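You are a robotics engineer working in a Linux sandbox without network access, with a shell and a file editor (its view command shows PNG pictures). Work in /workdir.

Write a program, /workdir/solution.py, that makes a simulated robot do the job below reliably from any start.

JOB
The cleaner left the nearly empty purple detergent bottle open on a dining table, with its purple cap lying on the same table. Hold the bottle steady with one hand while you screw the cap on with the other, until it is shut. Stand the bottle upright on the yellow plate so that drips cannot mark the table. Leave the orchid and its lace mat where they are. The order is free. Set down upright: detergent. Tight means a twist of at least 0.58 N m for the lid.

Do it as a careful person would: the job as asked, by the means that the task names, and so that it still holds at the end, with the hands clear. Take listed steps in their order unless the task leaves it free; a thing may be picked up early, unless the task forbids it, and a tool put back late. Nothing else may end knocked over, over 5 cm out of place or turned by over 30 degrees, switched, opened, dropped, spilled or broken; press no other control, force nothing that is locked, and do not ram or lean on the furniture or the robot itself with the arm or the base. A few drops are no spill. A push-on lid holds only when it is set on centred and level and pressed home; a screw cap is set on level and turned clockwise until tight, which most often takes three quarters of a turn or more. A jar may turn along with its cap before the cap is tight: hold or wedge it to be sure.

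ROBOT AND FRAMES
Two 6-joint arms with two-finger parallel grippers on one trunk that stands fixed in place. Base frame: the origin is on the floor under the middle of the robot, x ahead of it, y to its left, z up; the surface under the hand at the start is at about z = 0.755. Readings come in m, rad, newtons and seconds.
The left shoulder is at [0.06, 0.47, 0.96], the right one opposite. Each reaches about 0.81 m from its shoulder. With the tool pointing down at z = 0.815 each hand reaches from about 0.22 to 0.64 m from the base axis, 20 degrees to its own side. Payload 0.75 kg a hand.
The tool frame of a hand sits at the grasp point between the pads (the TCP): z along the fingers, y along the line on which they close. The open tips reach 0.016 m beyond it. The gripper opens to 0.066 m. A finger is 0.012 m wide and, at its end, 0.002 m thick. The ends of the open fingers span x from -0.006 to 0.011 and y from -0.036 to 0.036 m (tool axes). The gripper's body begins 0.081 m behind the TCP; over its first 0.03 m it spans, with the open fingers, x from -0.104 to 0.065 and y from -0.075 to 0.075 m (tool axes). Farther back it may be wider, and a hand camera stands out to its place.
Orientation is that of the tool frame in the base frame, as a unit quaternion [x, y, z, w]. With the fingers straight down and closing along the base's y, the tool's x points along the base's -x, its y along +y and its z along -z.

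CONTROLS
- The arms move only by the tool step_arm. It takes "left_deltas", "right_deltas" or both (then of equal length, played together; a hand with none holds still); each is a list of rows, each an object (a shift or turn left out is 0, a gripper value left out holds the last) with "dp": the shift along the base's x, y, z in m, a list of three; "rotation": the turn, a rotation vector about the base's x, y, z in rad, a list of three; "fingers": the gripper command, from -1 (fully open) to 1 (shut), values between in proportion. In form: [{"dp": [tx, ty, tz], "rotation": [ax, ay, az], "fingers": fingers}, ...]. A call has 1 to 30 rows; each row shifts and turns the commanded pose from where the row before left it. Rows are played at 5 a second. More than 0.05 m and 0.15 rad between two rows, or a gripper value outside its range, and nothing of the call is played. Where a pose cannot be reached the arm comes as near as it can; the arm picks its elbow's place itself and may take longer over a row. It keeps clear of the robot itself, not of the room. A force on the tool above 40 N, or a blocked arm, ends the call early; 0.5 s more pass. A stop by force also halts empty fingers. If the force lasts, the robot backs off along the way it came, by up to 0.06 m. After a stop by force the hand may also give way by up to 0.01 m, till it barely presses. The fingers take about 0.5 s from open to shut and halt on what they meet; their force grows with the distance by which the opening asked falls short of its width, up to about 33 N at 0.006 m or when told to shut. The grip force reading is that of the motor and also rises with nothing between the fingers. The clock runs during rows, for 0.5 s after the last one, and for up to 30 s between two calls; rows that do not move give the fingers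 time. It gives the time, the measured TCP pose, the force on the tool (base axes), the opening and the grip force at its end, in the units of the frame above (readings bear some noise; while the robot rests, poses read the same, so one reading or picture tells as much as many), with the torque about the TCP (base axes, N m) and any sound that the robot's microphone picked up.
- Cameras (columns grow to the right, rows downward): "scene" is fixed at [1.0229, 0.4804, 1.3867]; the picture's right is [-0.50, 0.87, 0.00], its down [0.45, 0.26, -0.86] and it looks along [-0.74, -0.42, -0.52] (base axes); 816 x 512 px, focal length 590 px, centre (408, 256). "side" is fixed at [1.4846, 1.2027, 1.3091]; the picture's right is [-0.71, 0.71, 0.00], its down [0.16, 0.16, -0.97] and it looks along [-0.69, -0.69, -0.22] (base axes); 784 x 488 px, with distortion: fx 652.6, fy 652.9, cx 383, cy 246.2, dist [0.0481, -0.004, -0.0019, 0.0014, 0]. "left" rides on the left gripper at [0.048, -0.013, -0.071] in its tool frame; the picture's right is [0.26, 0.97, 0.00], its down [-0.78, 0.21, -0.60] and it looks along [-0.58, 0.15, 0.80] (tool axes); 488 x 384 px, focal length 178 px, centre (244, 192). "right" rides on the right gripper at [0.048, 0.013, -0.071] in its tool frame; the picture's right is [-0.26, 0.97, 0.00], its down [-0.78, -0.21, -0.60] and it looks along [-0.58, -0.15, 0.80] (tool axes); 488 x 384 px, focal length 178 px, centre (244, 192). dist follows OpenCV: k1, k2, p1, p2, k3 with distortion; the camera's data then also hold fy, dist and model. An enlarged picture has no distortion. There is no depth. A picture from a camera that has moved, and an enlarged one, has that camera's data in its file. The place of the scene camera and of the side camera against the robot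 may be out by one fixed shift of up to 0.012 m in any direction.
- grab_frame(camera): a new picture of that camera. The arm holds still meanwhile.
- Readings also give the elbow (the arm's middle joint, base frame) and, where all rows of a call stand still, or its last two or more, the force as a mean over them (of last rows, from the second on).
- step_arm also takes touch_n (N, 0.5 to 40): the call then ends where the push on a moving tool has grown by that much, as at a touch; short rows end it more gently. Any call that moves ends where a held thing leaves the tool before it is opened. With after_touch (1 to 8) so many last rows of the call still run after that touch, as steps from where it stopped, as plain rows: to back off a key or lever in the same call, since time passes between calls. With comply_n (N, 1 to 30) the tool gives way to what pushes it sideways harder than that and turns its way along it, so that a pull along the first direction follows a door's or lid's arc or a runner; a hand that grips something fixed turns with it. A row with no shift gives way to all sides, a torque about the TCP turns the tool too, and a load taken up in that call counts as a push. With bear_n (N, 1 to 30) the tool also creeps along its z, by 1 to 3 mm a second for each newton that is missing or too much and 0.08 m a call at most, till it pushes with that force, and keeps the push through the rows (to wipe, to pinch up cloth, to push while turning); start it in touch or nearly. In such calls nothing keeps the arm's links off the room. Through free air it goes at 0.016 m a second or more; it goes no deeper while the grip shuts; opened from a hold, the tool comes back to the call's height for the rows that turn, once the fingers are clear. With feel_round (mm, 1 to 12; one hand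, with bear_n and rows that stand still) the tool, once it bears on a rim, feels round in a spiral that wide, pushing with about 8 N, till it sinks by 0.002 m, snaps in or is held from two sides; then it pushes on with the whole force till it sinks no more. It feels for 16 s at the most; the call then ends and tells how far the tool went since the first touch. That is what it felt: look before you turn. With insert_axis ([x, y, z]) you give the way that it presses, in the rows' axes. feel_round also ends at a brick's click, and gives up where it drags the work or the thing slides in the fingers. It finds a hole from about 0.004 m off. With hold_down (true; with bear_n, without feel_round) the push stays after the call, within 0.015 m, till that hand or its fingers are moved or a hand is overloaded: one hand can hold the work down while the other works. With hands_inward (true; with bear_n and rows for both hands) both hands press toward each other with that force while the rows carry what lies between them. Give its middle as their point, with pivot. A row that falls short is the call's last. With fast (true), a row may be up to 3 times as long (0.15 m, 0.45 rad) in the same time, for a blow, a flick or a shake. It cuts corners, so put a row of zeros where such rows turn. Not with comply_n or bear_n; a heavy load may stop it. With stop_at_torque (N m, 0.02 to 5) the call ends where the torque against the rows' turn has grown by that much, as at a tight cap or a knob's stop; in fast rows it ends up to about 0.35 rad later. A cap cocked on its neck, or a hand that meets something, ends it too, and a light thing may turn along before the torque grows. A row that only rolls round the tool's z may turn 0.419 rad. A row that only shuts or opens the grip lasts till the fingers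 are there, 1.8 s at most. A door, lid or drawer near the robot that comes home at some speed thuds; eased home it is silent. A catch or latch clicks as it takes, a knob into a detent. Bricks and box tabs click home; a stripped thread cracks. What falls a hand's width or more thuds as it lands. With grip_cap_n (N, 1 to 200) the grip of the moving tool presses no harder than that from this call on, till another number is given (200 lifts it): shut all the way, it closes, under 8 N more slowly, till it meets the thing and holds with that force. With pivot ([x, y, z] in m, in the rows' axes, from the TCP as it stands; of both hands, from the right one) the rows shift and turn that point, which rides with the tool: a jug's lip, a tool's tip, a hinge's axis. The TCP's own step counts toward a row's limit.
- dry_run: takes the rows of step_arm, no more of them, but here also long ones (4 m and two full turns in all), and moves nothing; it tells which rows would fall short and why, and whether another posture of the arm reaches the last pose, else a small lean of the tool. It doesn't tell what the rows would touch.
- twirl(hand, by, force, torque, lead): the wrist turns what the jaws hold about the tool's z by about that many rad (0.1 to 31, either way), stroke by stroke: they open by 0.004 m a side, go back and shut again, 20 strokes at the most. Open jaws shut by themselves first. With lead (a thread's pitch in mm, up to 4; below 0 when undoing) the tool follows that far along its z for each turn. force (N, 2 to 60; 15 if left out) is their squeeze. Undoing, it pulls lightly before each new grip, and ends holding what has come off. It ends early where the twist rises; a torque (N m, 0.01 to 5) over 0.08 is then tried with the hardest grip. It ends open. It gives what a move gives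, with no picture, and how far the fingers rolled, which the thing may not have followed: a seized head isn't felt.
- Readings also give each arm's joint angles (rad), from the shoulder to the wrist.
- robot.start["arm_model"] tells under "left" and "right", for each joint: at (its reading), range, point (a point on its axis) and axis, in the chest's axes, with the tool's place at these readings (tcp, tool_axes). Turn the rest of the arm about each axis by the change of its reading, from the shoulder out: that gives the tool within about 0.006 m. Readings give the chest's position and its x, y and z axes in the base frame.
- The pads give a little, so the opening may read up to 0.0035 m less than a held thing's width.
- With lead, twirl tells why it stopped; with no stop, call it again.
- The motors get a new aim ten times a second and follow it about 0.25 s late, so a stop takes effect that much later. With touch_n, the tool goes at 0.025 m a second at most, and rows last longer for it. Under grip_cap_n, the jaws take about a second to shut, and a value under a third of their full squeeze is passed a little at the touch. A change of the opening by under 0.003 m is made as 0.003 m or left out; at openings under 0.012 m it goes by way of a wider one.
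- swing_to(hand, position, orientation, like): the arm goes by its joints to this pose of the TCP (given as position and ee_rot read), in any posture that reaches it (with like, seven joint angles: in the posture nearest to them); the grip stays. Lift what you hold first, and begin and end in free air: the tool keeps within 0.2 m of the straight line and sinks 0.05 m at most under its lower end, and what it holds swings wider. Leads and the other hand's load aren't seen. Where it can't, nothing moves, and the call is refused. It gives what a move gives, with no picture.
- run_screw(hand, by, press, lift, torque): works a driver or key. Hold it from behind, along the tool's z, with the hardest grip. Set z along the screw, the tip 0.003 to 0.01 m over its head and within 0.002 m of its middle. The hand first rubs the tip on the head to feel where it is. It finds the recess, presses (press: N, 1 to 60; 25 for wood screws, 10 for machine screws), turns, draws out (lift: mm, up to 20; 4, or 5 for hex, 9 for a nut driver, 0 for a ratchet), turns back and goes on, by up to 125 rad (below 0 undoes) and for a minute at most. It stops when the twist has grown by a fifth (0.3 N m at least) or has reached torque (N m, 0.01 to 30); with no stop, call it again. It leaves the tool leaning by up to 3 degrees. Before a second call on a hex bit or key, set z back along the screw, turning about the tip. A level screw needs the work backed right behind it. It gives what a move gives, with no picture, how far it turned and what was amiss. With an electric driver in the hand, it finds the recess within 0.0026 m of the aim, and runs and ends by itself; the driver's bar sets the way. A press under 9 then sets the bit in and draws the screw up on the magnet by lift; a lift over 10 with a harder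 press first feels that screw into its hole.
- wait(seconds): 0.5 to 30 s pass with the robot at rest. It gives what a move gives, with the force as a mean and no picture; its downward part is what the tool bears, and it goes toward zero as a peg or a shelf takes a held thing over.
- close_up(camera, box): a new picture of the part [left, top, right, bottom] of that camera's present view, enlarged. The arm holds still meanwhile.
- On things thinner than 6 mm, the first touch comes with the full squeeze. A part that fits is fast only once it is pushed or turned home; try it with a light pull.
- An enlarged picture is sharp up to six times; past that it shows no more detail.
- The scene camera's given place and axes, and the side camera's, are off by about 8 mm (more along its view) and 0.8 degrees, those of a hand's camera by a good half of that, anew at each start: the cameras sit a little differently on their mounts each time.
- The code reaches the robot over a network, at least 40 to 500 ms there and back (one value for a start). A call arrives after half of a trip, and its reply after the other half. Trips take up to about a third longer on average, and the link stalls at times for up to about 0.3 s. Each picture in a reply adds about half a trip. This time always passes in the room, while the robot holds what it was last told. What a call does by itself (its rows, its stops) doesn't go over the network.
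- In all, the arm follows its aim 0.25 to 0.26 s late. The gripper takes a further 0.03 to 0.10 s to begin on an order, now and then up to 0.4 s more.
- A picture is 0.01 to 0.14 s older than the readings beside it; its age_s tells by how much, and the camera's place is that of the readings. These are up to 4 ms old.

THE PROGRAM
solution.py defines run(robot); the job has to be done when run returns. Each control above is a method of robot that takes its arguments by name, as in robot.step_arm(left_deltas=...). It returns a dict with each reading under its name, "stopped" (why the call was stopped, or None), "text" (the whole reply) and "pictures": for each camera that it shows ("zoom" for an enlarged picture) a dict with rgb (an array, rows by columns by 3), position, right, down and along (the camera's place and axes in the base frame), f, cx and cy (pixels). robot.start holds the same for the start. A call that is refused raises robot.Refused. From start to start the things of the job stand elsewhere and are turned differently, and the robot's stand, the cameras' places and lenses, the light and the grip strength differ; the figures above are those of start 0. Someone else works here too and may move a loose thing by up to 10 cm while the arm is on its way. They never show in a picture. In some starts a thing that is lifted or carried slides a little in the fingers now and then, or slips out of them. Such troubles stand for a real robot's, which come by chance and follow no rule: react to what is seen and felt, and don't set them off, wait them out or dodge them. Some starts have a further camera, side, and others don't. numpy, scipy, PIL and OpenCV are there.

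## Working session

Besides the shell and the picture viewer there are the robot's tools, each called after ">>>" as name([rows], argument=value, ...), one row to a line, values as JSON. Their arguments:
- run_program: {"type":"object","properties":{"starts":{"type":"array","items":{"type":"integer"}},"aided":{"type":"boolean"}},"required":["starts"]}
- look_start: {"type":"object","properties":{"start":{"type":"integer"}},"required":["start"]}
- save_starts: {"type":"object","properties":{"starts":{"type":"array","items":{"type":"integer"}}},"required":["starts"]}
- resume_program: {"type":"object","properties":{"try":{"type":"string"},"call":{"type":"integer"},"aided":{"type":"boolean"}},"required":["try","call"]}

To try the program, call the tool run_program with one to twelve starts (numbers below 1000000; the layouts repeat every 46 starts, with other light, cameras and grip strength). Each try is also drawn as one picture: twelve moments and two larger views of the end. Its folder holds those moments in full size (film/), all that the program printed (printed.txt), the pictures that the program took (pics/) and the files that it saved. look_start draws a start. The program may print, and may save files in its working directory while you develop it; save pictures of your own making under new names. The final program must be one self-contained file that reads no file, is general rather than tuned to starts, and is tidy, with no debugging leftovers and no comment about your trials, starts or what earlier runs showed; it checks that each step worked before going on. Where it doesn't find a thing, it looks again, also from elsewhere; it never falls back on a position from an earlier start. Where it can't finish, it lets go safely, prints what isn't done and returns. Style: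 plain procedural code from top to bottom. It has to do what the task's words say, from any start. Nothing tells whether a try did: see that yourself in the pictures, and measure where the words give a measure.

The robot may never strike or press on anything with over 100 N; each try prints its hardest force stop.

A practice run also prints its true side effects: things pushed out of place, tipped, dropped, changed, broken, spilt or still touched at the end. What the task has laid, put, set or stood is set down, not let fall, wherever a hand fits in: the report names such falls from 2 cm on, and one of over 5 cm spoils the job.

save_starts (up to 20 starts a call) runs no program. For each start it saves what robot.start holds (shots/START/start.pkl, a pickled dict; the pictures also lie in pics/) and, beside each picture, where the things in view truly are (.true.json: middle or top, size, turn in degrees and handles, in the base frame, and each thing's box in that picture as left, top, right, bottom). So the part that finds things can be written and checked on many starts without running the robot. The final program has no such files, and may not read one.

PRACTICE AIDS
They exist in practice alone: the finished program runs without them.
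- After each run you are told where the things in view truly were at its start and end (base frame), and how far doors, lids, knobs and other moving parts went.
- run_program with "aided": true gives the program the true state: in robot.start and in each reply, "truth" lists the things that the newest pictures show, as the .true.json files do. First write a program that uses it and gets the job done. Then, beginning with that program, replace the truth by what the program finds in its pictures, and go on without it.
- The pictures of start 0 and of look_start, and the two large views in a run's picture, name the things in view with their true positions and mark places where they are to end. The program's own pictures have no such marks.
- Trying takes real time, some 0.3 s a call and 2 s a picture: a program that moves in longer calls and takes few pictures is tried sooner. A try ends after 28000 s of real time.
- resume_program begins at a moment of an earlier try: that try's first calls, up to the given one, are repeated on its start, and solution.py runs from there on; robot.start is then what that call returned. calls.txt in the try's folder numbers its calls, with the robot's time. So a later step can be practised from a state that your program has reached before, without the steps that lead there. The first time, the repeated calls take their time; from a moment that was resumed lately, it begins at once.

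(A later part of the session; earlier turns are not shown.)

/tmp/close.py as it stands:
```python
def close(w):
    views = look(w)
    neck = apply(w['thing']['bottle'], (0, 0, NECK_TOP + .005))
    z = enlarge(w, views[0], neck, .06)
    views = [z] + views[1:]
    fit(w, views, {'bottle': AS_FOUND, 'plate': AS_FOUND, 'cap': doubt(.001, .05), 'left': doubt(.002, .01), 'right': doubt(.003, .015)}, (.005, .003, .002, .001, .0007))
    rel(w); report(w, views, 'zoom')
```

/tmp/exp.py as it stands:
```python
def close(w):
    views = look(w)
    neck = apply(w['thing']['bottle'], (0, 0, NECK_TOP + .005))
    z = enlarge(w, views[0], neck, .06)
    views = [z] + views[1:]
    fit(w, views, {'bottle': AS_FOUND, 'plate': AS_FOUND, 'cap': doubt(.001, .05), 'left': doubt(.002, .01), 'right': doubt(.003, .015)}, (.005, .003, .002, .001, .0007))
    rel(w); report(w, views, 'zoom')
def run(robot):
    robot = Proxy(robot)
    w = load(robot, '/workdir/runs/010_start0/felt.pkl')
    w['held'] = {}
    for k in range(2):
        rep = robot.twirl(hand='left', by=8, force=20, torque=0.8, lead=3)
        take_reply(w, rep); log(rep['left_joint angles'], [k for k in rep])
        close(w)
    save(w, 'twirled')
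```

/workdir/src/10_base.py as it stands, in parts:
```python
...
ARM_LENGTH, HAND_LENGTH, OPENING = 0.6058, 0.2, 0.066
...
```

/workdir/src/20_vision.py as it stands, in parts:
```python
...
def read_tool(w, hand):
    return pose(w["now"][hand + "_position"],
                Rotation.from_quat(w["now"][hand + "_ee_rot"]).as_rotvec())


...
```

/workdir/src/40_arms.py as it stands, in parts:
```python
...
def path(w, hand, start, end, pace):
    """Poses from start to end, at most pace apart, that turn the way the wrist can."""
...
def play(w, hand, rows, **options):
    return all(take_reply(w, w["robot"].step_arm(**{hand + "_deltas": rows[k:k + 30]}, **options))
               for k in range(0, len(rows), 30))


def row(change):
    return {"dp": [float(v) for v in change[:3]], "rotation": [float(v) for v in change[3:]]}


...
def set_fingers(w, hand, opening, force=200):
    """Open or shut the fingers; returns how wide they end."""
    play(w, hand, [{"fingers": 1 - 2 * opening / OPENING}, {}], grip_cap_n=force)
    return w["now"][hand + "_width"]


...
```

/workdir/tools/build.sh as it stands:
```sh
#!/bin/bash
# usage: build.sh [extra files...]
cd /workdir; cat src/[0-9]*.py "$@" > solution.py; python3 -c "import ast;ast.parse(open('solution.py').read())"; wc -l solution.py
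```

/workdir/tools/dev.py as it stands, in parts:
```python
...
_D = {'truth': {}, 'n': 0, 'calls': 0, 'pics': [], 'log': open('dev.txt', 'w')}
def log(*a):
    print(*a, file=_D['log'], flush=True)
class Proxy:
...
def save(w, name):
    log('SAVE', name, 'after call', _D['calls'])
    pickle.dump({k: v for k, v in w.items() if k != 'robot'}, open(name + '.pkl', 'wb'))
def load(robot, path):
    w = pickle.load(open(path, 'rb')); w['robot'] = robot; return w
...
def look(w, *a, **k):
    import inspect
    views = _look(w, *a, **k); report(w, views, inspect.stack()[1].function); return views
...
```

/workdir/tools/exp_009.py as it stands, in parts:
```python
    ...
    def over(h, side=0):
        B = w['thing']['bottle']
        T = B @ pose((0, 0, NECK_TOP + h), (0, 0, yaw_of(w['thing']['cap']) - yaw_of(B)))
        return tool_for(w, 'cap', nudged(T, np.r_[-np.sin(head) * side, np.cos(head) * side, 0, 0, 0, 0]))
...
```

```bash
cd /workdir && cat runs/011_start0/dev.txt | cut -c1-900
```

```text
   #1 twirl left 0 [0 0 0] {'by': 8, 'force': 20, 'torque': 0.8, 'lead': 3}  t 199.9 p [ 372.4   93.6 1015.3] F [-9.7 13.2 -7.7] M [-0.34, -0.17, -0.01] w 0.066 0.1 STOP the force on the tool changed by as much as was asked; the commanded pose is now the measured one
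      TEXT stopped: the force on the tool changed by as much as was asked; the commanded pose is now the measured one | fingers rolled: 2.618 | strokes: 2
[0.89, 0.468, 0.0, 1.058, -0.03, 1.611, -3.058] ['stopped', 'text', 'clock', 'left_position', 'left_ee_rot', 'left_wrist_force', 'left_torque', 'left_width', 'left_grip_force', 'left_joint angles', 'left_elbow', 'right_position', 'right_ee_rot', 'right_wrist_force', 'right_torque', 'right_width', 'right_grip_force', 'right_joint angles', 'right_elbow', 'chest position', 'chest axes', 'fingers rolled', 'strokes', 'truth', 'pictures']
LOOK 1 close seen ['bottle', 'cap', 'plate'] sighted ['left', 'right', 'scene'] held [] ('s', ['120:0.78', '286:0.92', '41:0.59']) ('l', ['212:0.93', '175:0.99', '159:0.99']) ('r', ['86:0.97', '0:0.00', '0:0.00'])
     err ('l', array([ 0.4,  2.1,  0.3, -1.5,  0.6,  0.4])) ('r', array([13.6,  0.7, 14.8,  6.2,  1.6, -1.8]))
      bottle [376.5  92.9 755.1] yaw -97 lean 0.2 | true [375.  92. 869.] off [1.2 1.2 0.1] yaw -97.0 tilt 0 [0.754, 0.983]
      plate [481.1 270.2 754.9] yaw -3 lean 0.3 | true [478. 270. 762.] off [ 3.1  0.2 -0.1] yaw -135.0 tilt 0 [0.755, 0.77]
      cap [375.8  93.8 947.6] yaw 0 lean 0.3 | true [374.  92. 968.] off [ 1.9  1.8 -0.4] yaw 70.0 tilt 0 [0.947, 0.988]
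   REL cap on neck [  0.4   0.2 -36. ] lean [-1.2 -0.4] cap in hand [0. 0. 0.] [0. 0.] tool lean [-0.8  0.6]
LOOK 2 zoom seen ['bottle', 'cap', 'plate'] sighted ['left', 'right', 'scene'] held [] ('s', ['72:0.92', '0:0.00', '237:1.00']) ('l', ['215:0.96', '171:0.99', '157:0.99']) ('r', ['84:0.96', '0:0.00', '0:0.00'])
     err ('l', array([ 0.8,  2. ,  0.1, -1.5,  0.7,  0.4])) ('r', array([13.8,  1. , 14.7,  6.3,  1.6, -1.8]))
      bottle [376.8  93.2 755. ] yaw -97 lean 0.3 | true [375.  92. 869.] off [1.5 1.6 0. ] yaw -97.0 tilt 0 [0.754, 0.983]
      plate [481.  270.2 754.9] yaw -3 lean 0.3 | true [478. 270. 762.] off [ 3.   0.2 -0.1] yaw -135.0 tilt 0 [0.755, 0.77]
      cap [376.5  94.1 947. ] yaw 0 lean 1.4 | true [374.  92. 968.] off [ 2.  2. -1.] yaw 70.0 tilt 0 [0.947, 0.988]
   #6 twirl left 0 [0 0 0] {'by': 8, 'force': 20, 'torque': 0.8, 'lead': 3}  t 205.5 p [ 372.7   92.8 1016.2] F [-2.6  3.8 -0.6] M [-0.13, -0.28, 0.03] w 0.0 5.9 STOP the jaws are shut, and hold nothing
      TEXT fingers rolled: 0.0 | strokes: 0 | stopped: the jaws are shut, and hold nothing
[0.892, 0.468, 0.0, 1.054, -0.035, 1.611, -3.058] ['stopped', 'text', 'clock', 'left_position', 'left_ee_rot', 'left_wrist_force', 'left_mean force', 'left_torque', 'left_width', 'left_grip_force', 'left_joint angles', 'left_elbow', 'right_position', 'right_ee_rot', 'right_wrist_force', 'right_mean force', 'right_torque', 'right_width', 'right_grip_force', 'right_joint angles', 'right_elbow', 'chest position', 'chest axes', 'fingers rolled', 'strokes', 'truth', 'pictures']
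LOOK 3 close seen ['bottle', 'cap', 'plate'] sighted ['left', 'right', 'scene'] held [] ('s', ['124:0.81', '284:0.93', '47:0.62']) ('l', ['217:0.98', '261:0.99', '53:0.98']) ('r', ['88:0.97', '0:0.00', '0:0.00'])
     err ('l', array([ 0.1,  1.8,  0.6, -1.4,  0.7,  0.3])) ('r', array([13.2,  0.4, 14.9,  6.3,  1.6, -1.8]))
      bottle [376.2  92.5 755.2] yaw -97 lean 0.3 | true [375.  91. 869.] off [0.8 1.9 0.2] yaw -97.0 tilt 0 [0.755, 0.983]
      plate [481.1 270.2 754.9] yaw -3 lean 0.3 | true [478. 270. 762.] off [ 3.   0.2 -0.1] yaw -135.0 tilt 0 [0.755, 0.77]
      cap [376.   93.2 947.2] yaw 0 lean 1.4 | true [375.  92. 968.] off [ 0.5  1.1 -0.8] yaw 70.0 tilt 0 [0.947, 0.988]
   REL cap on neck [  0.4   0.1 -35.7] lean [-1.8 -1.1] cap in hand [0. 0. 0.] [0. 0.] tool lean [-1.1  0.6]
LOOK 4 zoom seen ['bottle', 'cap', 'plate'] sighted ['left', 'right', 'scene'] held [] ('s', ['71:0.99', '0:0.00', '274:0.96']) ('l', ['218:0.96', '263:0.99', '52:0.88']) ('r', ['86:0.94', '0:0.00', '0:0.00'])
     err ('l', array([ 0.7,  1.7,  0.6, -1.4,  0.8,  0.3])) ('r', array([13.6,  0.5, 14.6,  6.4,  1.5, -1.8]))
      bottle [376.7  92.8 755. ] yaw -97 lean 0.3 | true [375.  91. 869.] off [ 1.3  2.2 -0. ] yaw -97.0 tilt 0 [0.755, 0.983]
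      plate [481.2 270.1 754.9] yaw -3 lean 0.2 | true [478. 270. 762.] off [ 3.2  0.1 -0.1] yaw -135.0 tilt 0 [0.755, 0.77]
      cap [376.3  93.6 947.3] yaw 0 lean 2.2 | true [375.  92. 968.] off [ 0.6  1.3 -0.7] yaw 70.0 tilt 0 [0.947, 0.988]
SAVE twirled after call 10
```

View /workdir/runs/011_start0/film.png

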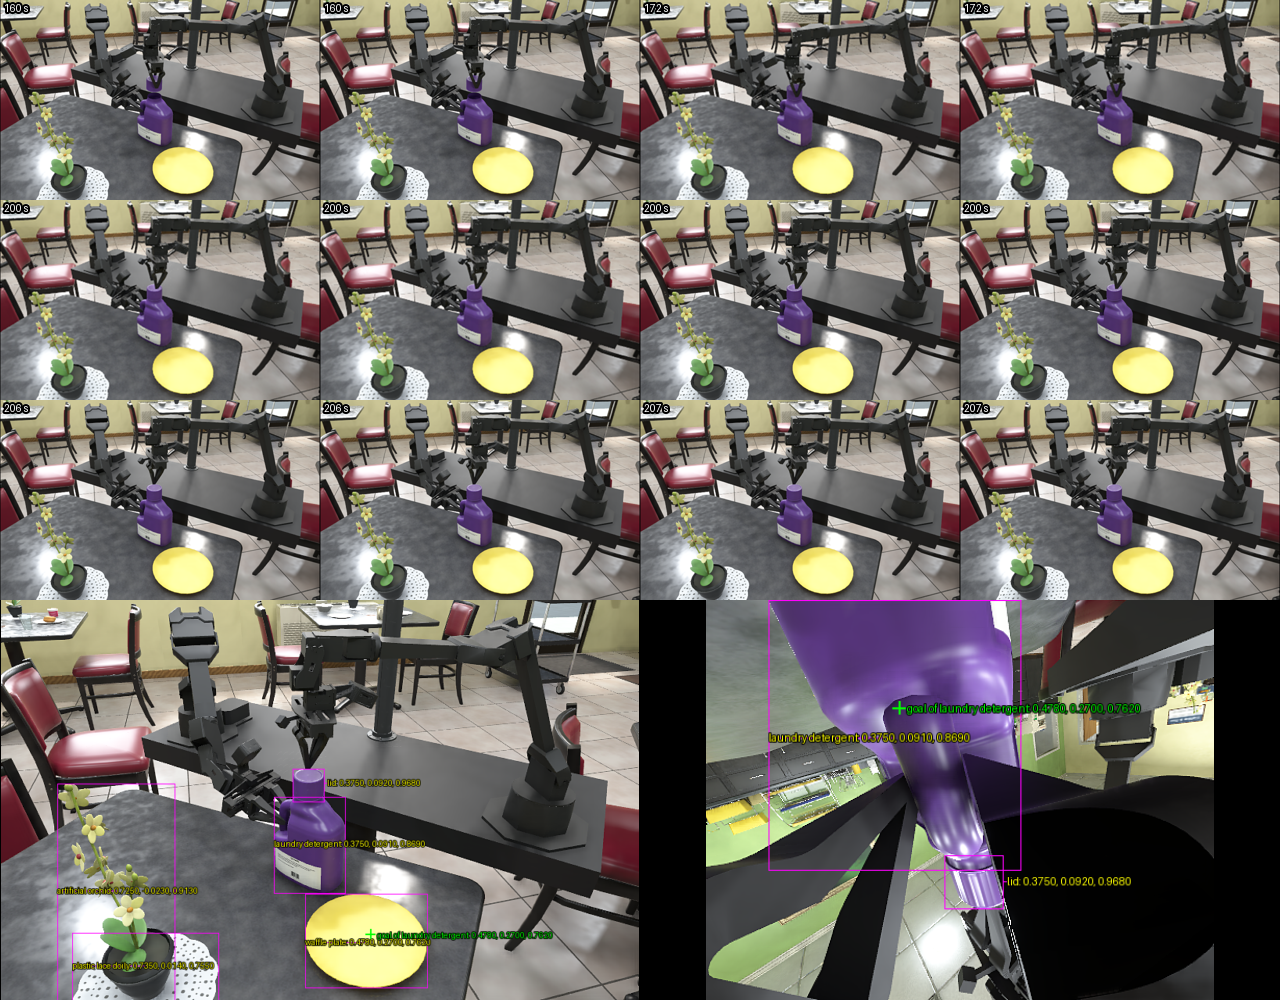

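```bash
cd /workdir && tail -12 runs/011_start0/calls.txt; ls runs/011_start0/film; python3 - <<'EOF'
import pickle
w=pickle.load(open('runs/010_start0/felt.pkl','rb'))
print(w['now']['left_joint angles'], w['now']['text'])
s=pickle.load(open('shots/0/start.pkl','rb')) if __import__('os').path.exists('shots/0/start.pkl') else None
print(s['arm_model']['left']['range'] if s else None)
EOF
```

```text
156 172.4 s grab_frame
157 172.8 s close_up
158 199.9 s twirl
159 200.0 s grab_frame
160 200.3 s grab_frame
161 200.5 s grab_frame
162 201.0 s close_up
163 205.5 s twirl
164 205.7 s grab_frame
165 205.9 s grab_frame
166 206.2 s grab_frame
167 206.6 s close_up
00_160s.png
01_160s.png
02_172s.png
03_172s.png
04_200s.png
05_200s.png
06_200s.png
07_200s.png
08_206s.png
09_206s.png
10_207s.png
11_207s.png
[0.888, 0.468, 0.0, 1.178, -0.026, 1.477, 0.002] clock: 171.6
left_position: [0.374, 0.092, 0.9788]
left_ee_rot: [0.429, 0.903, 0.008, 0.014]
left_wrist_force: [5.1, -6.1, 4.3]
left_mean force: [3.73, -4.74, 11.84]
left_torque: [0.4, 0.13, 0.0]
left_width: 0.0568
left_grip_force: 33.6
left_joint angles: [0.888, 0.468, 0.0, 1.178, -0.026, 1.477, 0.002]
left_elbow: [0.179, 0.3241, 1.2009]
right_position: [0.352, 0.0299, 0.8595]
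right_ee_rot: [-0.57, 0.584, 0.374, 0.44]
right_wrist_force: [-1.0, 0.5, 0.9]
right_mean force: [0.24, 0.21, -0.32]
right_torque: [-0.11, 0.04, -0.17]
right_width: 0.0232
right_grip_force: 32.8
right_joint angles: [0.85, 0.654, 0.0, 1.817, 2.187, 0.745, -2.644]
right_elbow: [0.2119, -0.297, 1.162]
left joints allow a turn about the tool's z of: [2.967, -2.967]
the left tool went since the first touch: [0.0016, 0.0022, -0.0339]
chest position: [0.0, -0.0001, 0.96]
chest axes: [[1.0, 0.0, 0.0], [0.0, 1.0, 0.0], [0.0, 0.0, 1.0]]
stopped in row 10 (left hand): it sank and bears again, or is held from two sides; the commanded pose is now the measured one
[[-3.05433, 3.05433], [-1.81514, 1.22173], [0.0, 0.0], [0.03491, 3.10669], [-3.05433, 3.05433], [-1.8326, 2.19911], [-3.05433, 3.05433]]
```

```bash
cd /workdir && cat /tmp/close.py > /tmp/exp.py; cat >> /tmp/exp.py <<'EOF'
def roll(w, hand, angle, step, **o):
    n = int(np.ceil(abs(angle) / step)); axis = read_tool(w, hand)[:3, 2]
    ok = play(w, hand, [row(np.r_[0, 0, 0, axis * angle / n])] * n + [{}], **o)
    t = _D['truth']
    log('      j7', w['now']['left_joint angles'][6], 'rightF', w['now']['right_wrist_force'], w['now']['right_torque'], w['now']['right_position'], 'cap', t.get('cap', {}).get('yaw'), t.get('cap', {}).get('foot_top_z'), 'bottle', t.get('bottle', {}).get('yaw'), t.get('bottle', {}).get('centre'), t.get('bottle', {}).get('tilt'))
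    return ok
def run(robot):
    robot = Proxy(robot)
    w = load(robot, '/workdir/runs/010_start0/felt.pkl')
    w['held'] = {}
    for stroke in range(3):
        while w['now']['left_joint angles'][6] > -2.4:
            ok = roll(w, 'left', 0.45, 0.15, stop_at_torque=0.8, bear_n=4)
            if not ok: break
        look(w)
        if not ok: break
        set_fingers(w, 'left', OPENING)
        roll(w, 'left', -5.2, 0.3)
        set_fingers(w, 'left', 0)
    close(w)
    save(w, 'twirled')
EOF
tools/build.sh tools/dev.py /tmp/exp.py
```

```text
982 solution.py
```

>>> resume_program(try="010_start0", call=157, aided=true)

```text
start 0: the program ran to its end; ended at 209 s after 28 calls; force stops 0; side effects: laundry soap is still touched; picture: runs/012_start0/film.png
truly, at the start (base frame, m): laundry detergent middle [0.461, -0.048, 0.869], turned 32.0 degrees; waffle plate middle [0.481, 0.269, 0.762], turned -135.0 degrees; lid middle [0.516, 0.092, 0.775], turned -135.0 degrees
truly, at the end (base frame, m): laundry detergent middle [0.369, 0.083, 0.874], turned -109.0 degrees; waffle plate middle [0.478, 0.27, 0.762], turned -135.0 degrees; lid middle [0.363, 0.074, 0.971], turned -63.0 degrees; artificial orchid middle [0.725, -0.023, 0.913], turned -105.0 degrees; plastic lace doily middle [0.735, 0.014, 0.755], turned -115.0 degrees
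```

```bash
cd /workdir && cat runs/012_start0/dev.txt | grep -v "TEXT left joints allow a turn about the tool's z of: [^|]*$" | cut -c1-420
```

```text
   #1 step_arm left 4 [0. 0. 0.] {'stop_at_torque': 0.8, 'bear_n': 4}  t 174.4 p [374.2  92.2 978.4] F [ 3.5 -5.5  7.7] M [0.25, 0.26, 0.09] w 0.0568 33.5 
      j7 -0.443 rightF [-0.8, 0.8, -0.1] [-0.2, -0.04, -0.29] [0.3522, 0.0299, 0.8598] cap -166.0 [0.949, 0.989] bottle -97.0 [0.374, 0.092, 0.869] 0
   #2 step_arm left 4 [0. 0. 0.] {'stop_at_torque': 0.8, 'bear_n': 4}  t 175.9 p [374.3  92.4 977.8] F [ 1.4 -2.6  5.1] M [0.1, 0.28, 0.09] w 0.0568 32.4 
      j7 -0.897 rightF [-1.3, 0.3, 0.2] [-0.13, 0.02, -0.23] [0.3522, 0.0299, 0.8598] cap 168.0 [0.948, 0.989] bottle -96.0 [0.374, 0.092, 0.869] 0
   #3 step_arm left 4 [0. 0. 0.] {'stop_at_torque': 0.8, 'bear_n': 4}  t 177.3 p [374.   92.6 977.2] F [-4.3  4.4  2. ] M [0.33, 0.17, 0.08] w 0.0568 33.0 
      j7 -1.353 rightF [-0.7, -0.7, 0.8] [-0.28, -0.04, -0.21] [0.352, 0.03, 0.8599] cap 143.0 [0.948, 0.989] bottle -96.0 [0.374, 0.092, 0.869] 0
   #4 step_arm left 4 [0. 0. 0.] {'stop_at_torque': 0.8, 'bear_n': 4}  t 178.8 p [374.   92.5 976.6] F [ 1.2 -2.1  8.4] M [0.83, 0.44, 0.06] w 0.0569 32.8 
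      j7 -1.806 rightF [-0.8, 0.6, 0.0] [-0.19, -0.07, -0.13] [0.352, 0.03, 0.8599] cap 117.0 [0.948, 0.988] bottle -96.0 [0.374, 0.092, 0.869] 0
   #5 step_arm left 4 [0. 0. 0.] {'stop_at_torque': 0.8, 'bear_n': 4}  t 180.3 p [374.8  92.5 976.1] F [  7.5 -10.   16.6] M [1.28, 0.37, 0.08] w 0.057 33.2 
      j7 -2.258 rightF [-0.3, 1.5, -1.3] [0.39, 0.07, 0.09] [0.3522, 0.0301, 0.8602] cap 91.0 [0.948, 0.988] bottle -97.0 [0.374, 0.092, 0.869] 0
   #6 step_arm left 4 [0. 0. 0.] {'stop_at_torque': 0.8, 'bear_n': 4}  t 181.8 p [374.4  92.8 975.9] F [-3.8  4.1  6.8] M [0.87, 0.07, 0.08] w 0.057 33.4 
      j7 -2.71 rightF [0.2, 1.2, -0.7] [0.16, -0.05, -0.04] [0.352, 0.0304, 0.8602] cap 65.0 [0.947, 0.988] bottle -97.0 [0.374, 0.092, 0.869] 0
LOOK 1 run seen ['bottle', 'cap', 'plate'] sighted ['left', 'right', 'scene'] held [] ('s', ['125:0.71', '287:0.91', '0:0.00']) ('l', ['175:0.77', '148:1.00', '118:0.81']) ('r', ['90:0.99', '0:0.00', '0:0.00'])
     err ('l', array([ 0.6,  1.7,  0.6, -1.6,  0.7,  0.6])) ('r', array([13.6,  1. , 15. ,  6.1,  1.6, -1.8]))
      bottle [375.8  93.7 755.2] yaw -97 lean 0.3 | true [374.  92. 869.] off [1.4 2.  0.2] yaw -97.0 tilt 0 [0.754, 0.983]
      plate [481.1 270.2 754.9] yaw -3 lean 0.3 | true [478. 270. 762.] off [ 3.1  0.2 -0.1] yaw -135.0 tilt 0 [0.755, 0.77]
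      cap [374.3  94.8 947.6] yaw 0 lean 0.3 | true [374.  93. 968.] off [ 0.4  1.8 -0.4] yaw 65.0 tilt 0 [0.947, 0.988]
   #10 step_arm left 2 [0 0 0] {'grip_cap_n': 200} [-1.0] t 184.3 p [374.3  92.7 975.8] F [ 3.6 -4.7  2.5] M [0.24, 0.06, 0.01] w 0.066 0.1 
   #11 step_arm left 19 [0. 0. 0.]   t 188.8 p [373.2  91.3 970. ] F [-9.5 11.5 -2.5] M [-0.23, -0.07, -0.01] w 0.066 0.1 
      j7 2.477 rightF [-0.4, -0.4, -0.1] [0.12, 0.05, -0.02] [0.352, 0.0302, 0.86] cap 65.0 [0.947, 0.988] bottle -97.0 [0.374, 0.092, 0.869] 0
   #12 step_arm left 2 [0 0 0] {'grip_cap_n': 200} [1.0] t 190.5 p [373.6  91.3 970. ] F [-3.3  1.8  2.9] M [0.4, 0.16, -0.13] w 0.0559 32.9 
   #13 step_arm left 4 [0. 0. 0.] {'stop_at_torque': 0.8, 'bear_n': 4}  t 192.0 p [374.2  91.1 968.9] F [ 8.3 -9.4 18.1] M [0.68, 0.78, 0.1] w 0.0558 32.6 
      j7 2.039 rightF [0.0, 0.6, 0.0] [0.08, -0.04, 0.07] [0.3523, 0.0297, 0.8595] cap 40.0 [0.947, 0.987] bottle -96.0 [0.374, 0.092, 0.869] 0
   #14 step_arm left 4 [0. 0. 0.] {'stop_at_torque': 0.8, 'bear_n': 4}  t 193.5 p [374.   91.8 968.1] F [-4.6  5.3  3.2] M [0.18, 0.1, 0.11] w 0.0557 32.2 
      j7 1.588 rightF [-0.5, 0.3, 1.4] [-0.3, -0.08, -0.09] [0.3521, 0.0298, 0.8596] cap 15.0 [0.947, 0.987] bottle -96.0 [0.374, 0.092, 0.869] 0
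   #15 step_arm left 4 [0. 0. 0.] {'stop_at_torque': 0.8, 'bear_n': 4}  t 195.0 p [373.5  92.1 967.4] F [ 4.5 -6.7 16.5] M [1.27, 0.75, 0.12] w 0.0558 31.9 
      j7 1.133 rightF [-0.5, 0.0, -0.3] [0.03, -0.05, -0.02] [0.352, 0.0299, 0.8597] cap -11.0 [0.946, 0.987] bottle -96.0 [0.374, 0.092, 0.869] 0
   #16 step_arm left 4 [0. 0. 0.] {'stop_at_torque': 0.8, 'bear_n': 4}  t 196.4 p [374.8  94.  967.2] F [-7.8  8.4  3.5] M [0.89, -0.07, 0.66] w 0.0558 32.6 
      j7 0.716 rightF [-1.8, 1.7, 0.2] [-0.21, -0.07, -0.42] [0.3512, 0.0308, 0.8607] cap -34.0 [0.946, 0.987] bottle -97.0 [0.374, 0.093, 0.869] 1
   #17 step_arm left 4 [0. 0. 0.] {'stop_at_torque': 0.8, 'bear_n': 4}  t 197.9 p [378.2  92.8 966.7] F [-0.4  2.7  8.2] M [0.72, -0.1, 0.96] w 0.056 33.1 
      j7 0.284 rightF [-6.4, 4.7, 1.1] [-0.18, 0.07, -0.39] [0.3397, 0.0369, 0.8608] cap -57.0 [0.946, 0.987] bottle -113.0 [0.377, 0.091, 0.869] 1
   #18 step_arm left 4 [0. 0. 0.] {'stop_at_torque': 0.8, 'bear_n': 4}  t 199.4 p [379.4  90.8 967. ] F [ 0.9 -0.2  6.3] M [0.31, -0.19, 1.27] w 0.0561 32.8 
      j7 -0.147 rightF [-8.4, 6.7, 0.8] [-0.16, -0.01, -0.32] [0.3312, 0.0412, 0.8618] cap -77.0 [0.946, 0.988] bottle -127.0 [0.381, 0.086, 0.87] 2
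   #19 step_arm left 4 [0. 0. 0.] {'stop_at_torque': 0.8, 'bear_n': 4}  t 201.3 p [383.9  94.4 965.3] F [-2.9 10.   1.4] M [-0.39, -0.68, 0.76] w 0.0539 29.8 
      j7 -0.625 rightF [-6.5, 3.8, 0.3] [0.04, -0.12, 0.03] [0.3335, 0.0393, 0.8606] cap -84.0 [0.946, 0.987] bottle -130.0 [0.386, 0.081, 0.869] 1
   #20 step_arm left 4 [0. 0. 0.] {'stop_at_torque': 0.8, 'bear_n': 4}  t 202.8 p [392.3 102.1 964.5] F [4.6 8.9 6.4] M [-0.56, -0.14, 0.71] w 0.0449 32.4 
      j7 -1.075 rightF [-8.0, -0.4, 3.9] [-0.38, -0.08, -0.14] [0.3339, 0.0381, 0.8596] cap -84.0 [0.946, 0.987] bottle -130.0 [0.386, 0.08, 0.869] 1
   #21 step_arm left 4 [0. 0. 0.] {'stop_at_torque': 0.8, 'bear_n': 4}  t 204.9 p [395.1 105.4 966.7] F [-1.5  1.1 -1.3] M [-0.03, 0.14, 0.01] w 0.0 22.7 STOP stopped in row 4 (left hand): the held thing left the tool; the commanded pose is now the measured one
      TEXT left joints allow a turn about the tool's z of: [1.396, -4.538] | stopped in row 4 (left hand): the held thing left the tool; the commanded pose is now the measured one
      j7 -1.559 rightF [-1.2, -2.6, 0.0] [-0.25, -0.01, -0.24] [0.3366, 0.0357, 0.8584] cap -63.0 [0.946, 0.995] bottle -109.0 [0.37, 0.083, 0.874] 6
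LOOK 2 run seen ['bottle', 'plate'] sighted ['right', 'scene'] held [] ('s', ['285:0.93', '118:0.36', '0:0.00']) ('l', ['58:1.00', '234:0.47', '0:0.00']) ('r', ['20:0.00', '100:0.95', '0:0.00'])
     err ('l', array([ 1.4,  2.2, -1. , -1.3,  1.4, -0.1])) ('r', array([16.7, -4.8, 14.1,  2.6,  2.3,  4.9]))
      plate [481.2 270.3 755. ] yaw -4 lean 0.3 | true [478. 270. 762.] off [3.2 0.3 0. ] yaw -135.0 tilt 0 [0.755, 0.77]
      bottle [370.2  82.9 755.1] yaw -101 lean 0.0 | true [370.  83. 874.] off [ 0.1 -0.1 -4.9] yaw -109.0 tilt 6 [0.751, 0.996]
      cap [374.3  94.8 947.6] yaw 0 lean 0.3 | true [364.  74. 971.] off [10.4 20.8 -3.4] yaw -63.0 tilt 6 [0.946, 0.995]
LOOK 3 close seen ['bottle', 'plate'] sighted ['left', 'right', 'scene'] held [] ('s', ['283:0.93', '120:0.38', '0:0.00']) ('l', ['58:1.00', '213:0.52', '0:0.00']) ('r', ['28:0.00', '105:0.96', '0:0.00'])
     err ('l', array([ 3.3,  2.4, -0.5, -1.2,  2.1, -0.3])) ('r', array([18. , -4.2, 15.3,  2.1,  4.1,  5.6]))
      plate [481.3 270.3 755.1] yaw -4 lean 0.3 | true [478. 270. 762.] off [3.3 0.3 0.1] yaw -135.0 tilt 0 [0.755, 0.77]
      bottle [370.   83.6 755.1] yaw -102 lean 0.0 | true [369.  83. 874.] off [ 0.9  0.6 -4.9] yaw -109.0 tilt 6 [0.751, 0.996]
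      cap [374.3  94.8 947.6] yaw 0 lean 0.3 | true [363.  74. 971.] off [11.4 20.8 -3.4] yaw -63.0 tilt 6 [0.946, 0.995]
   REL cap on neck [  4.5  11.  -35.4] lean [ 0.4 -0.5] cap in hand [0. 0. 0.] [0. 0.] tool lean [0.8 1.4]
LOOK 4 zoom seen ['bottle', 'plate'] sighted ['left', 'right', 'scene'] held [] ('s', ['0:0.00', '67:0.18', '53:0.02']) ('l', ['58:1.00', '222:0.52', '0:0.00']) ('r', ['26:0.00', '106:0.98', '0:0.00'])
     err ('l', array([ 3.4,  2.3, -1.1, -1.2,  2.1, -0.3])) ('r', array([17.9, -4.2, 15.5,  2.1,  4.3,  5.5]))
      plate [481.2 270.4 755.1] yaw -3 lean 0.3 | true [478. 270. 762.] off [3.1 0.4 0.1] yaw -135.0 tilt 0 [0.755, 0.77]
      bottle [370.   83.5 755.1] yaw -102 lean 0.0 | true [369.  83. 874.] off [ 0.9  0.5 -4.9] yaw -109.0 tilt 6 [0.751, 0.996]
      cap [374.4  94.5 947.8] yaw 0 lean 0.7 | true [363.  74. 971.] off [11.5 20.3 -3.3] yaw -63.0 tilt 6 [0.946, 0.995]
SAVE twirled after call 28
```

```bash
cd /workdir && cat /tmp/close.py > /tmp/exp.py; cat >> /tmp/exp.py <<'EOF'
def run(robot):
    robot = Proxy(robot)
    w = load(robot, '/workdir/runs/009_start0/over.pkl')
    rec = [(np.zeros(3), w['now'])]
    def go(d, n=1, still=1):
        play(w, 'left', [row(np.r_[np.array(d) / 1000 / n, 0, 0, 0])] * n + [{}] * still); rec.append((np.array(d), w['now']))
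    go((0, 0, 40), 4); go((0, 0, 30), 3)
    for k in range(2): go((0, 0, 0))
    for k in range(8): go((0, 0, -3))
    go((0, 0, 0), 1, 8)
    for k in range(5): go((2, 0, 0))
    for k in range(5): go((-2, 0, 0))
    for k in range(4): go((0, 2, 0))
    for k in range(4): go((0, -2, 0))
    for k in range(4): go((0, 0, 3))
    for k in range(4): go((0, 0, -3))
    pickle.dump([(d, {k: v for k, v in r.items() if k not in ('pictures', 'truth')}) for d, r in rec], open('rec.pkl', 'wb'))
EOF
tools/build.sh tools/dev.py /tmp/exp.py
```

```text
978 solution.py
```

>>> resume_program(try="009_start0", call=147, aided=true)

```text
start 0: the program ran to its end; ended at 202 s after 39 calls; force stops 0; side effects: laundry soap/cap is still touched; laundry soap is still touched; picture: runs/013_start0/film.png
truly, at the start (base frame, m): laundry detergent middle [0.461, -0.048, 0.869], turned 32.0 degrees; waffle plate middle [0.481, 0.269, 0.762], turned -135.0 degrees; lid middle [0.516, 0.092, 0.775], turned -135.0 degrees
truly, at the end (base frame, m): laundry detergent middle [0.373, 0.092, 0.869], turned -96.0 degrees; waffle plate middle [0.478, 0.27, 0.762], turned -135.0 degrees; lid middle [0.374, 0.09, 1.057], turned -141.0 degrees; artificial orchid middle [0.725, -0.023, 0.913], turned -105.0 degrees; plastic lace doily middle [0.735, 0.014, 0.755], turned -115.0 degrees
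```

```bash
cd /workdir && cat > /tmp/r.py <<'EOF'
import pickle,sys,numpy as np
np.set_printoptions(precision=1,suppress=True,linewidth=200)
rec=pickle.load(open(sys.argv[1],'rb'))
p0=np.array(rec[0][1]['left_position'])*1000; c=np.zeros(3); prev=rec[0][1]
for d,r in rec[1:]:
    c=c+d; p=np.array(r['left_position'])*1000
    dq=(np.array(r['left_joint angles'])-prev['left_joint angles'])*1000
    print(d,'moved',p-np.array(prev['left_position'])*1000,'lag',p-p0-c,'dq',dq[[0,1,3,4,5,6]].round().astype(int),'F',np.array(r['left_wrist_force']))
    prev=r
EOF
python3 /tmp/r.py runs/013_start0/rec.pkl
```

```text
[ 0  0 40] moved [-0.6  0.5 51.7] lag [-0.6  0.5 11.7] dq [   0    9 -192    0  153   -2] F [-15.4  19.4 -11.7]
[ 0  0 30] moved [-0.6  0.5 30.2] lag [-1.2  1.  11.9] dq [   0   58 -203    0  147   -4] F [-16.1  20.7 -14.6]
[0 0 0] moved [ 0.  -0.1  0.1] lag [-1.2  0.9 12. ] dq [ 0  0 -2  0  0  0] F [-15.4  19.7 -13.4]
[0 0 0] moved [ 0.  -0.1  0.1] lag [-1.2  0.8 12.1] dq [0 0 0 0 2 0] F [-14.   18.  -11.6]
[ 0  0 -3] moved [ 0.2 -0.4 -1.9] lag [-1.   0.4 13.2] dq [ 0  0  6  0 -5  0] F [ 3.7 -5.3  7.9]
[ 0  0 -3] moved [  0.8  -1.  -10.1] lag [-0.2 -0.6  6.1] dq [  0   0  36   0 -23   0] F [ 11.  -13.3   9.5]
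[ 0  0 -3] moved [ 0.5 -0.5 -7.3] lag [ 0.3 -1.1  1.8] dq [  0   0  26   0 -19   0] F [ 13.1 -16.5  10.9]
[ 0  0 -3] moved [ 0.2 -0.7 -3.7] lag [ 0.5 -1.8  1.1] dq [  0   0  14   0 -11   0] F [ 11.  -12.6   6.6]
[ 0  0 -3] moved [ 0.7 -0.4 -6.2] lag [ 1.2 -2.2 -2.1] dq [  0   0  23   0 -16   0] F [ 17.2 -19.5  11.4]
[ 0  0 -3] moved [ 0.1 -0.8 -5.8] lag [ 1.3 -3.  -4.9] dq [  2  -2  21   0 -15   0] F [ 18.6 -22.6  10.2]
[ 0  0 -3] moved [-0.8  0.8 -3.8] lag [ 0.5 -2.2 -5.7] dq [  0  -7  24   0 -14   0] F [ 19.8 -24.   10.3]
[ 0  0 -3] moved [ 0.   0.2 -3.6] lag [ 0.5 -2.  -6.3] dq [  0  -7  28   0 -21   0] F [ 17.7 -22.4  10.7]
[0 0 0] moved [-0.2  0.1  0.2] lag [ 0.3 -1.9 -6.1] dq [ 0 -2  2  0  0  0] F [ 16.8 -21.1   8.5]
[2 0 0] moved [1.7 0.6 2.3] lag [ 0.  -1.3 -3.8] dq [-4 -2 -7  0  0 -1] F [-4.2  4.4 -8.5]
[2 0 0] moved [1.4 0.3 5.8] lag [-0.6 -1.   2. ] dq [ -3   0 -19   0   9  -2] F [-9.   8.8 -9.9]
[2 0 0] moved [1.1 0.  5.3] lag [-1.5 -1.   7.3] dq [ -2   0 -19   0   8  -2] F [-13.   14.5 -10.4]
[2 0 0] moved [1.5 0.1 3.7] lag [-2.  -0.9 11. ] dq [ -2   2 -16   0   6  -1] F [-16.1  18.5 -12. ]
[2 0 0] moved [2.3 0.5 0.2] lag [-1.7 -0.4 11.2] dq [ -3   7 -12   0   5  -6] F [-16.6  19.  -12.2]
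[-2  0  0] moved [ 0.   0.  -0.1] lag [ 0.3 -0.4 11.1] dq [0 0 0 0 0 0] F [0.  0.1 2.6]
[-2  0  0] moved [-0.5  0.5 -2.1] lag [1.8 0.1 9. ] dq [0 0 7 0 0 0] F [ 2.5 -3.1  3.7]
[-2  0  0] moved [-1.4 -0.1 -4.4] lag [2.4 0.  4.6] dq [ 2  0 15  0 -5  2] F [ 11.8 -13.3   9.4]
[-2  0  0] moved [-2.2 -0.8 -6.3] lag [ 2.2 -0.8 -1.7] dq [ 3  0 23  0 -9  5] F [ 16.1 -19.4  10.8]
[-2  0  0] moved [-2.3 -0.7 -4.3] lag [ 1.9 -1.5 -6. ] dq [  5  -3  21   0 -11   4] F [ 19.6 -22.6   9.3]
[0 2 0] moved [-0.9  1.1  1. ] lag [ 1.  -2.4 -5. ] dq [ 0 -7  9  0 -1  0] F [ 18.3 -23.8  10.3]
[0 2 0] moved [-0.1  1.7  0.5] lag [ 0.9 -2.7 -4.5] dq [-1 -7 10  0 -6  0] F [ 17.  -22.3   9.1]
[0 2 0] moved [-0.4  2.8 -0.8] lag [ 0.5 -1.9 -5.3] dq [ -4 -14  25   0 -10  -2] F [ 13.6 -17.7   5.8]
[0 2 0] moved [0.7 1.1 0.2] lag [ 1.2 -2.8 -5.1] dq [-2 -2  2  0  0 -3] F [ 17.7 -22.7   9.5]
[ 0 -2  0] moved [0.  0.  0.2] lag [ 1.2 -0.8 -4.9] dq [0 0 0 0 0 0] F [ 6.8 -8.9  1.7]
[ 0 -2  0] moved [-0.3 -0.6  1. ] lag [ 0.9  0.6 -3.9] dq [ 0  0 -4  0  0  0] F [-1.7  4.3 -7.8]
[ 0 -2  0] moved [-0.4 -2.1  4.9] lag [0.5 0.5 1. ] dq [  4   0 -16   0   5   3] F [-6.2  8.6 -8.5]
[ 0 -2  0] moved [-0.3 -1.1  6.7] lag [0.2 1.4 7.7] dq [  2   0 -22   0  11   0] F [-11.1  13.7 -10.3]
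[0 0 3] moved [-0.4  0.1  6.3] lag [-0.2  1.5 11. ] dq [  0   0 -23   0  14   0] F [-15.   18.3 -12.5]
[0 0 3] moved [ 0.2 -0.5  4.5] lag [ 0.   1.  12.5] dq [  0   7 -28   0  19   0] F [-14.3  19.6 -12.1]
[0 0 3] moved [-0.2  0.3  2.4] lag [-0.2  1.3 11.9] dq [  1   3 -12   0  10   0] F [-15.6  19.6 -13.2]
[0 0 3] moved [-0.4  0.2  2.9] lag [-0.6  1.5 11.8] dq [  0   2 -16   0  12   0] F [-14.8  19.  -13.7]
[ 0  0 -3] moved [ 0.3 -0.2 -2.1] lag [-0.3  1.3 12.7] dq [ 0  2  7  0 -5  0] F [ 4.1 -5.4  7.2]
[ 0  0 -3] moved [ 0.7 -0.8 -5.5] lag [ 0.4  0.5 10.2] dq [  0   0  19   0 -15   0] F [ 3.9 -4.1  6.2]
[ 0  0 -3] moved [ 0.3 -0.4 -3. ] lag [ 0.7  0.1 10.2] dq [ 0  0 11  0 -9  0] F [ 7.  -7.9  8.7]
[ 0  0 -3] moved [ 0.4 -0.4 -7.6] lag [ 1.1 -0.3  5.6] dq [  0   0  24   0 -19   0] F [  9.8 -11.5   8.9]
```

```bash
cd /workdir && sed -n '/^def run/,$p' runs/006_start0/solution.py; grep -n "SHAPES" src/*.py | cut -c1-170; cat tools/lib.py | head -40; cat /tmp/e.py
```

```text
def run(robot):
    robot = Proxy(robot)
    w = wake(robot); look(w)
    w['near_x'] = w['thing']['plate'][0, 3] - 0.11
    stage_cap(w)
    for k in range(3):
        place = work_place(w); B = w['thing']['bottle']
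        if gap(B, place) < 0.015 and abs(wrap(yaw_of(B) - WORK_YAW)) < 0.3: break
        bring_bottle(w, place)
    travel(w, 'left', watch_pose(w, 'left')); look(w)
    save(w, 'placed')
    log('reach', reach_for(w, 'right', 'bottle', handle_grip()))
    look(w)
    log('grasp', grasp(w, 'right', 'bottle', HANDLE_WIDTH))
    look(w)
    save(w, 'held')
src/10_base.py:124:SHAPES = {
src/20_vision.py:108:        disc = draw(view, SHAPES["plate"], np.linalg.inv(camera_of(w, view)) @ w["thing"]["plate"])[0]
src/20_vision.py:190:    drawn = {n: outline(view, SHAPES[n], to_camera @ T) for n, T in w["thing"].items()}
src/20_vision.py:235:    names = [n for n in doubts if n in SHAPES]
src/20_vision.py:240:    change = np.concatenate([np.zeros(6) if key in SHAPES else w["error"][key] - errors[key]
src/20_vision.py:290:        mask = draw(view, SHAPES["bottle"], to_camera @ w["thing"]["bottle"])[0]
src/20_vision.py:300:    height = SHAPES[name][0][..., 2].max() / 2
src/20_vision.py:312:        mask = draw(canvas, SHAPES[name], to_camera @ T)[0].astype(np.float32)
src/30_survey.py:74:    lost = [name for name in SHAPES if name not in things or not is_seen(w, views, name)]
src/30_survey.py:97:        for name in SHAPES:
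src/40_arms.py:55:        apply(w["thing"][n], stack[:, ::3]).reshape(-1, 3) for n in names for stack in SHAPES[n]])
import glob,pickle,json,sys,time
src=''.join(open(f).read() for f in sorted(glob.glob('/workdir/src/[0-9]*.py')))
exec(src)
np.set_printoptions(precision=1,suppress=True,linewidth=200)
class Fake:
    def __init__(s,start): s.start=start
def blank(start):
    w={'robot':Fake(start),'now':start,'thing':{},'held':{}}
    eyes=list(start['pictures'])
    w['error']={e:np.zeros(6) for e in eyes}
    w['told_mount']={e:np.linalg.inv(read_tool(w,e))@reported_camera(start['pictures'][e]) if e in HANDS else np.eye(4) for e in eyes}
    w['mount']=dict(w['told_mount']); return w
NAME={'laundry detergent':'bottle','lid':'cap','waffle plate':'plate'}
def truth(s):
    th={}
    for f in glob.glob(f'/workdir/shots/{s}/pics/*.true.json'):
        for t in json.load(open(f))['things']:
            if t['name'] in NAME: th[NAME[t['name']]]=t
    return th
def overlay(w,view,scale=1):
    im=view['rgb'].astype(np.uint8).copy(); im[view['hidden']>0]=im[view['hidden']>0]*0.7+(40,0,0)
    for n,P,N,off,found,sz in match_outlines(w,view,list(w['thing']),.002):
        px=project(view,apply(np.linalg.inv(camera_of(w,view))@w['thing'][n],P))
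        for a,o,f in zip(px,off,found): cv2.circle(im,tuple(np.round(a).astype(int)),1 if im.shape[1]>600 else 0,(0,255,0) if f and abs(o)<max(1,.0012/sz) else (255,0,0),-1)
    return im
def sheet(ims,cols,path='/tmp/m.png',size=(488,384)):
    ims=[cv2.resize(i,size,interpolation=cv2.INTER_AREA) for i in ims]
    ims+=[ims[0]*0]*(-len(ims)%cols)
    cv2.imwrite(path,np.vstack([np.hstack(ims[i:i+cols]) for i in range(0,len(ims),cols)])[...,::-1])
exec(open('tools/lib.py').read())
for s in range(20):
    st=pickle.load(open(f'shots/{s}/start.pkl','rb')); w=blank(st); tr=truth(s)
    w['shoulder']={h:np.array(st['chest position'])+st['arm_model'][h]['point'][1] for h in HANDS}; w['held']={}
    w['now']=dict(st)
    for h in HANDS:
        T=watch_pose(w,h); w['now'][h+'_position']=T[:3,3]; w['now'][h+'_ee_rot']=Rotation.from_matrix(T[:3,:3]).as_quat()
    P=np.array(tr['plate']['centre'][:2]); w['thing']={'bottle':standing(*tr['bottle']['centre'][:2],np.radians(tr['bottle']['yaw'])),'plate':standing(*P),'cap':standing(*(P+(.035,-.177)))}
    w['near_x']=P[0]-.11; t=time.time()
    def show(name,p):
        if not p: return 'none'
        G=w['thing'][name]@p[1]; return '%s tilt %.0f head %.0f -> %.0f'%(p[0],np.degrees(np.pi-lean_of(G)),np.degrees(yaw_of(G@FINGERS_DOWN)),np.degrees(yaw_of(p[2])))
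    o=[show('cap',plan_carry(w,'cap',['left'],CAP_GRIP,[(0,on_plate(w,y)) for y in YAWS],(0,10,20,30,40,50)))]
    w['thing']['cap']=on_plate(w,0); place=work_place(w); o+=[place[:2,3]*1000,tr['bottle']['yaw']]
    for k in range(3):
        goals = [(1.5 * min(abs(wrap(yaw)), 0.6) + 0.1 * abs(wrap(yaw)), place @ pose(turn=yaw * UP)) for yaw in YAWS]
        p=plan_carry(w,'bottle',HANDS,NECK_GRIP,goals,(0,10,20,30,40,50)); o.append(show('bottle',p))
        if not p: break
        w['thing']['bottle']=p[2]
        if abs(wrap(yaw_of(p[2])-WORK_YAW))<.3: break
    o+=[route(w,'right',backed(place@handle_grip(),HOVER)) is not None, '%.2f'%comfort(w,'right',place@handle_grip())]
    print(s,*o,'%.1fs'%(time.time()-t),sep=' | ')
```

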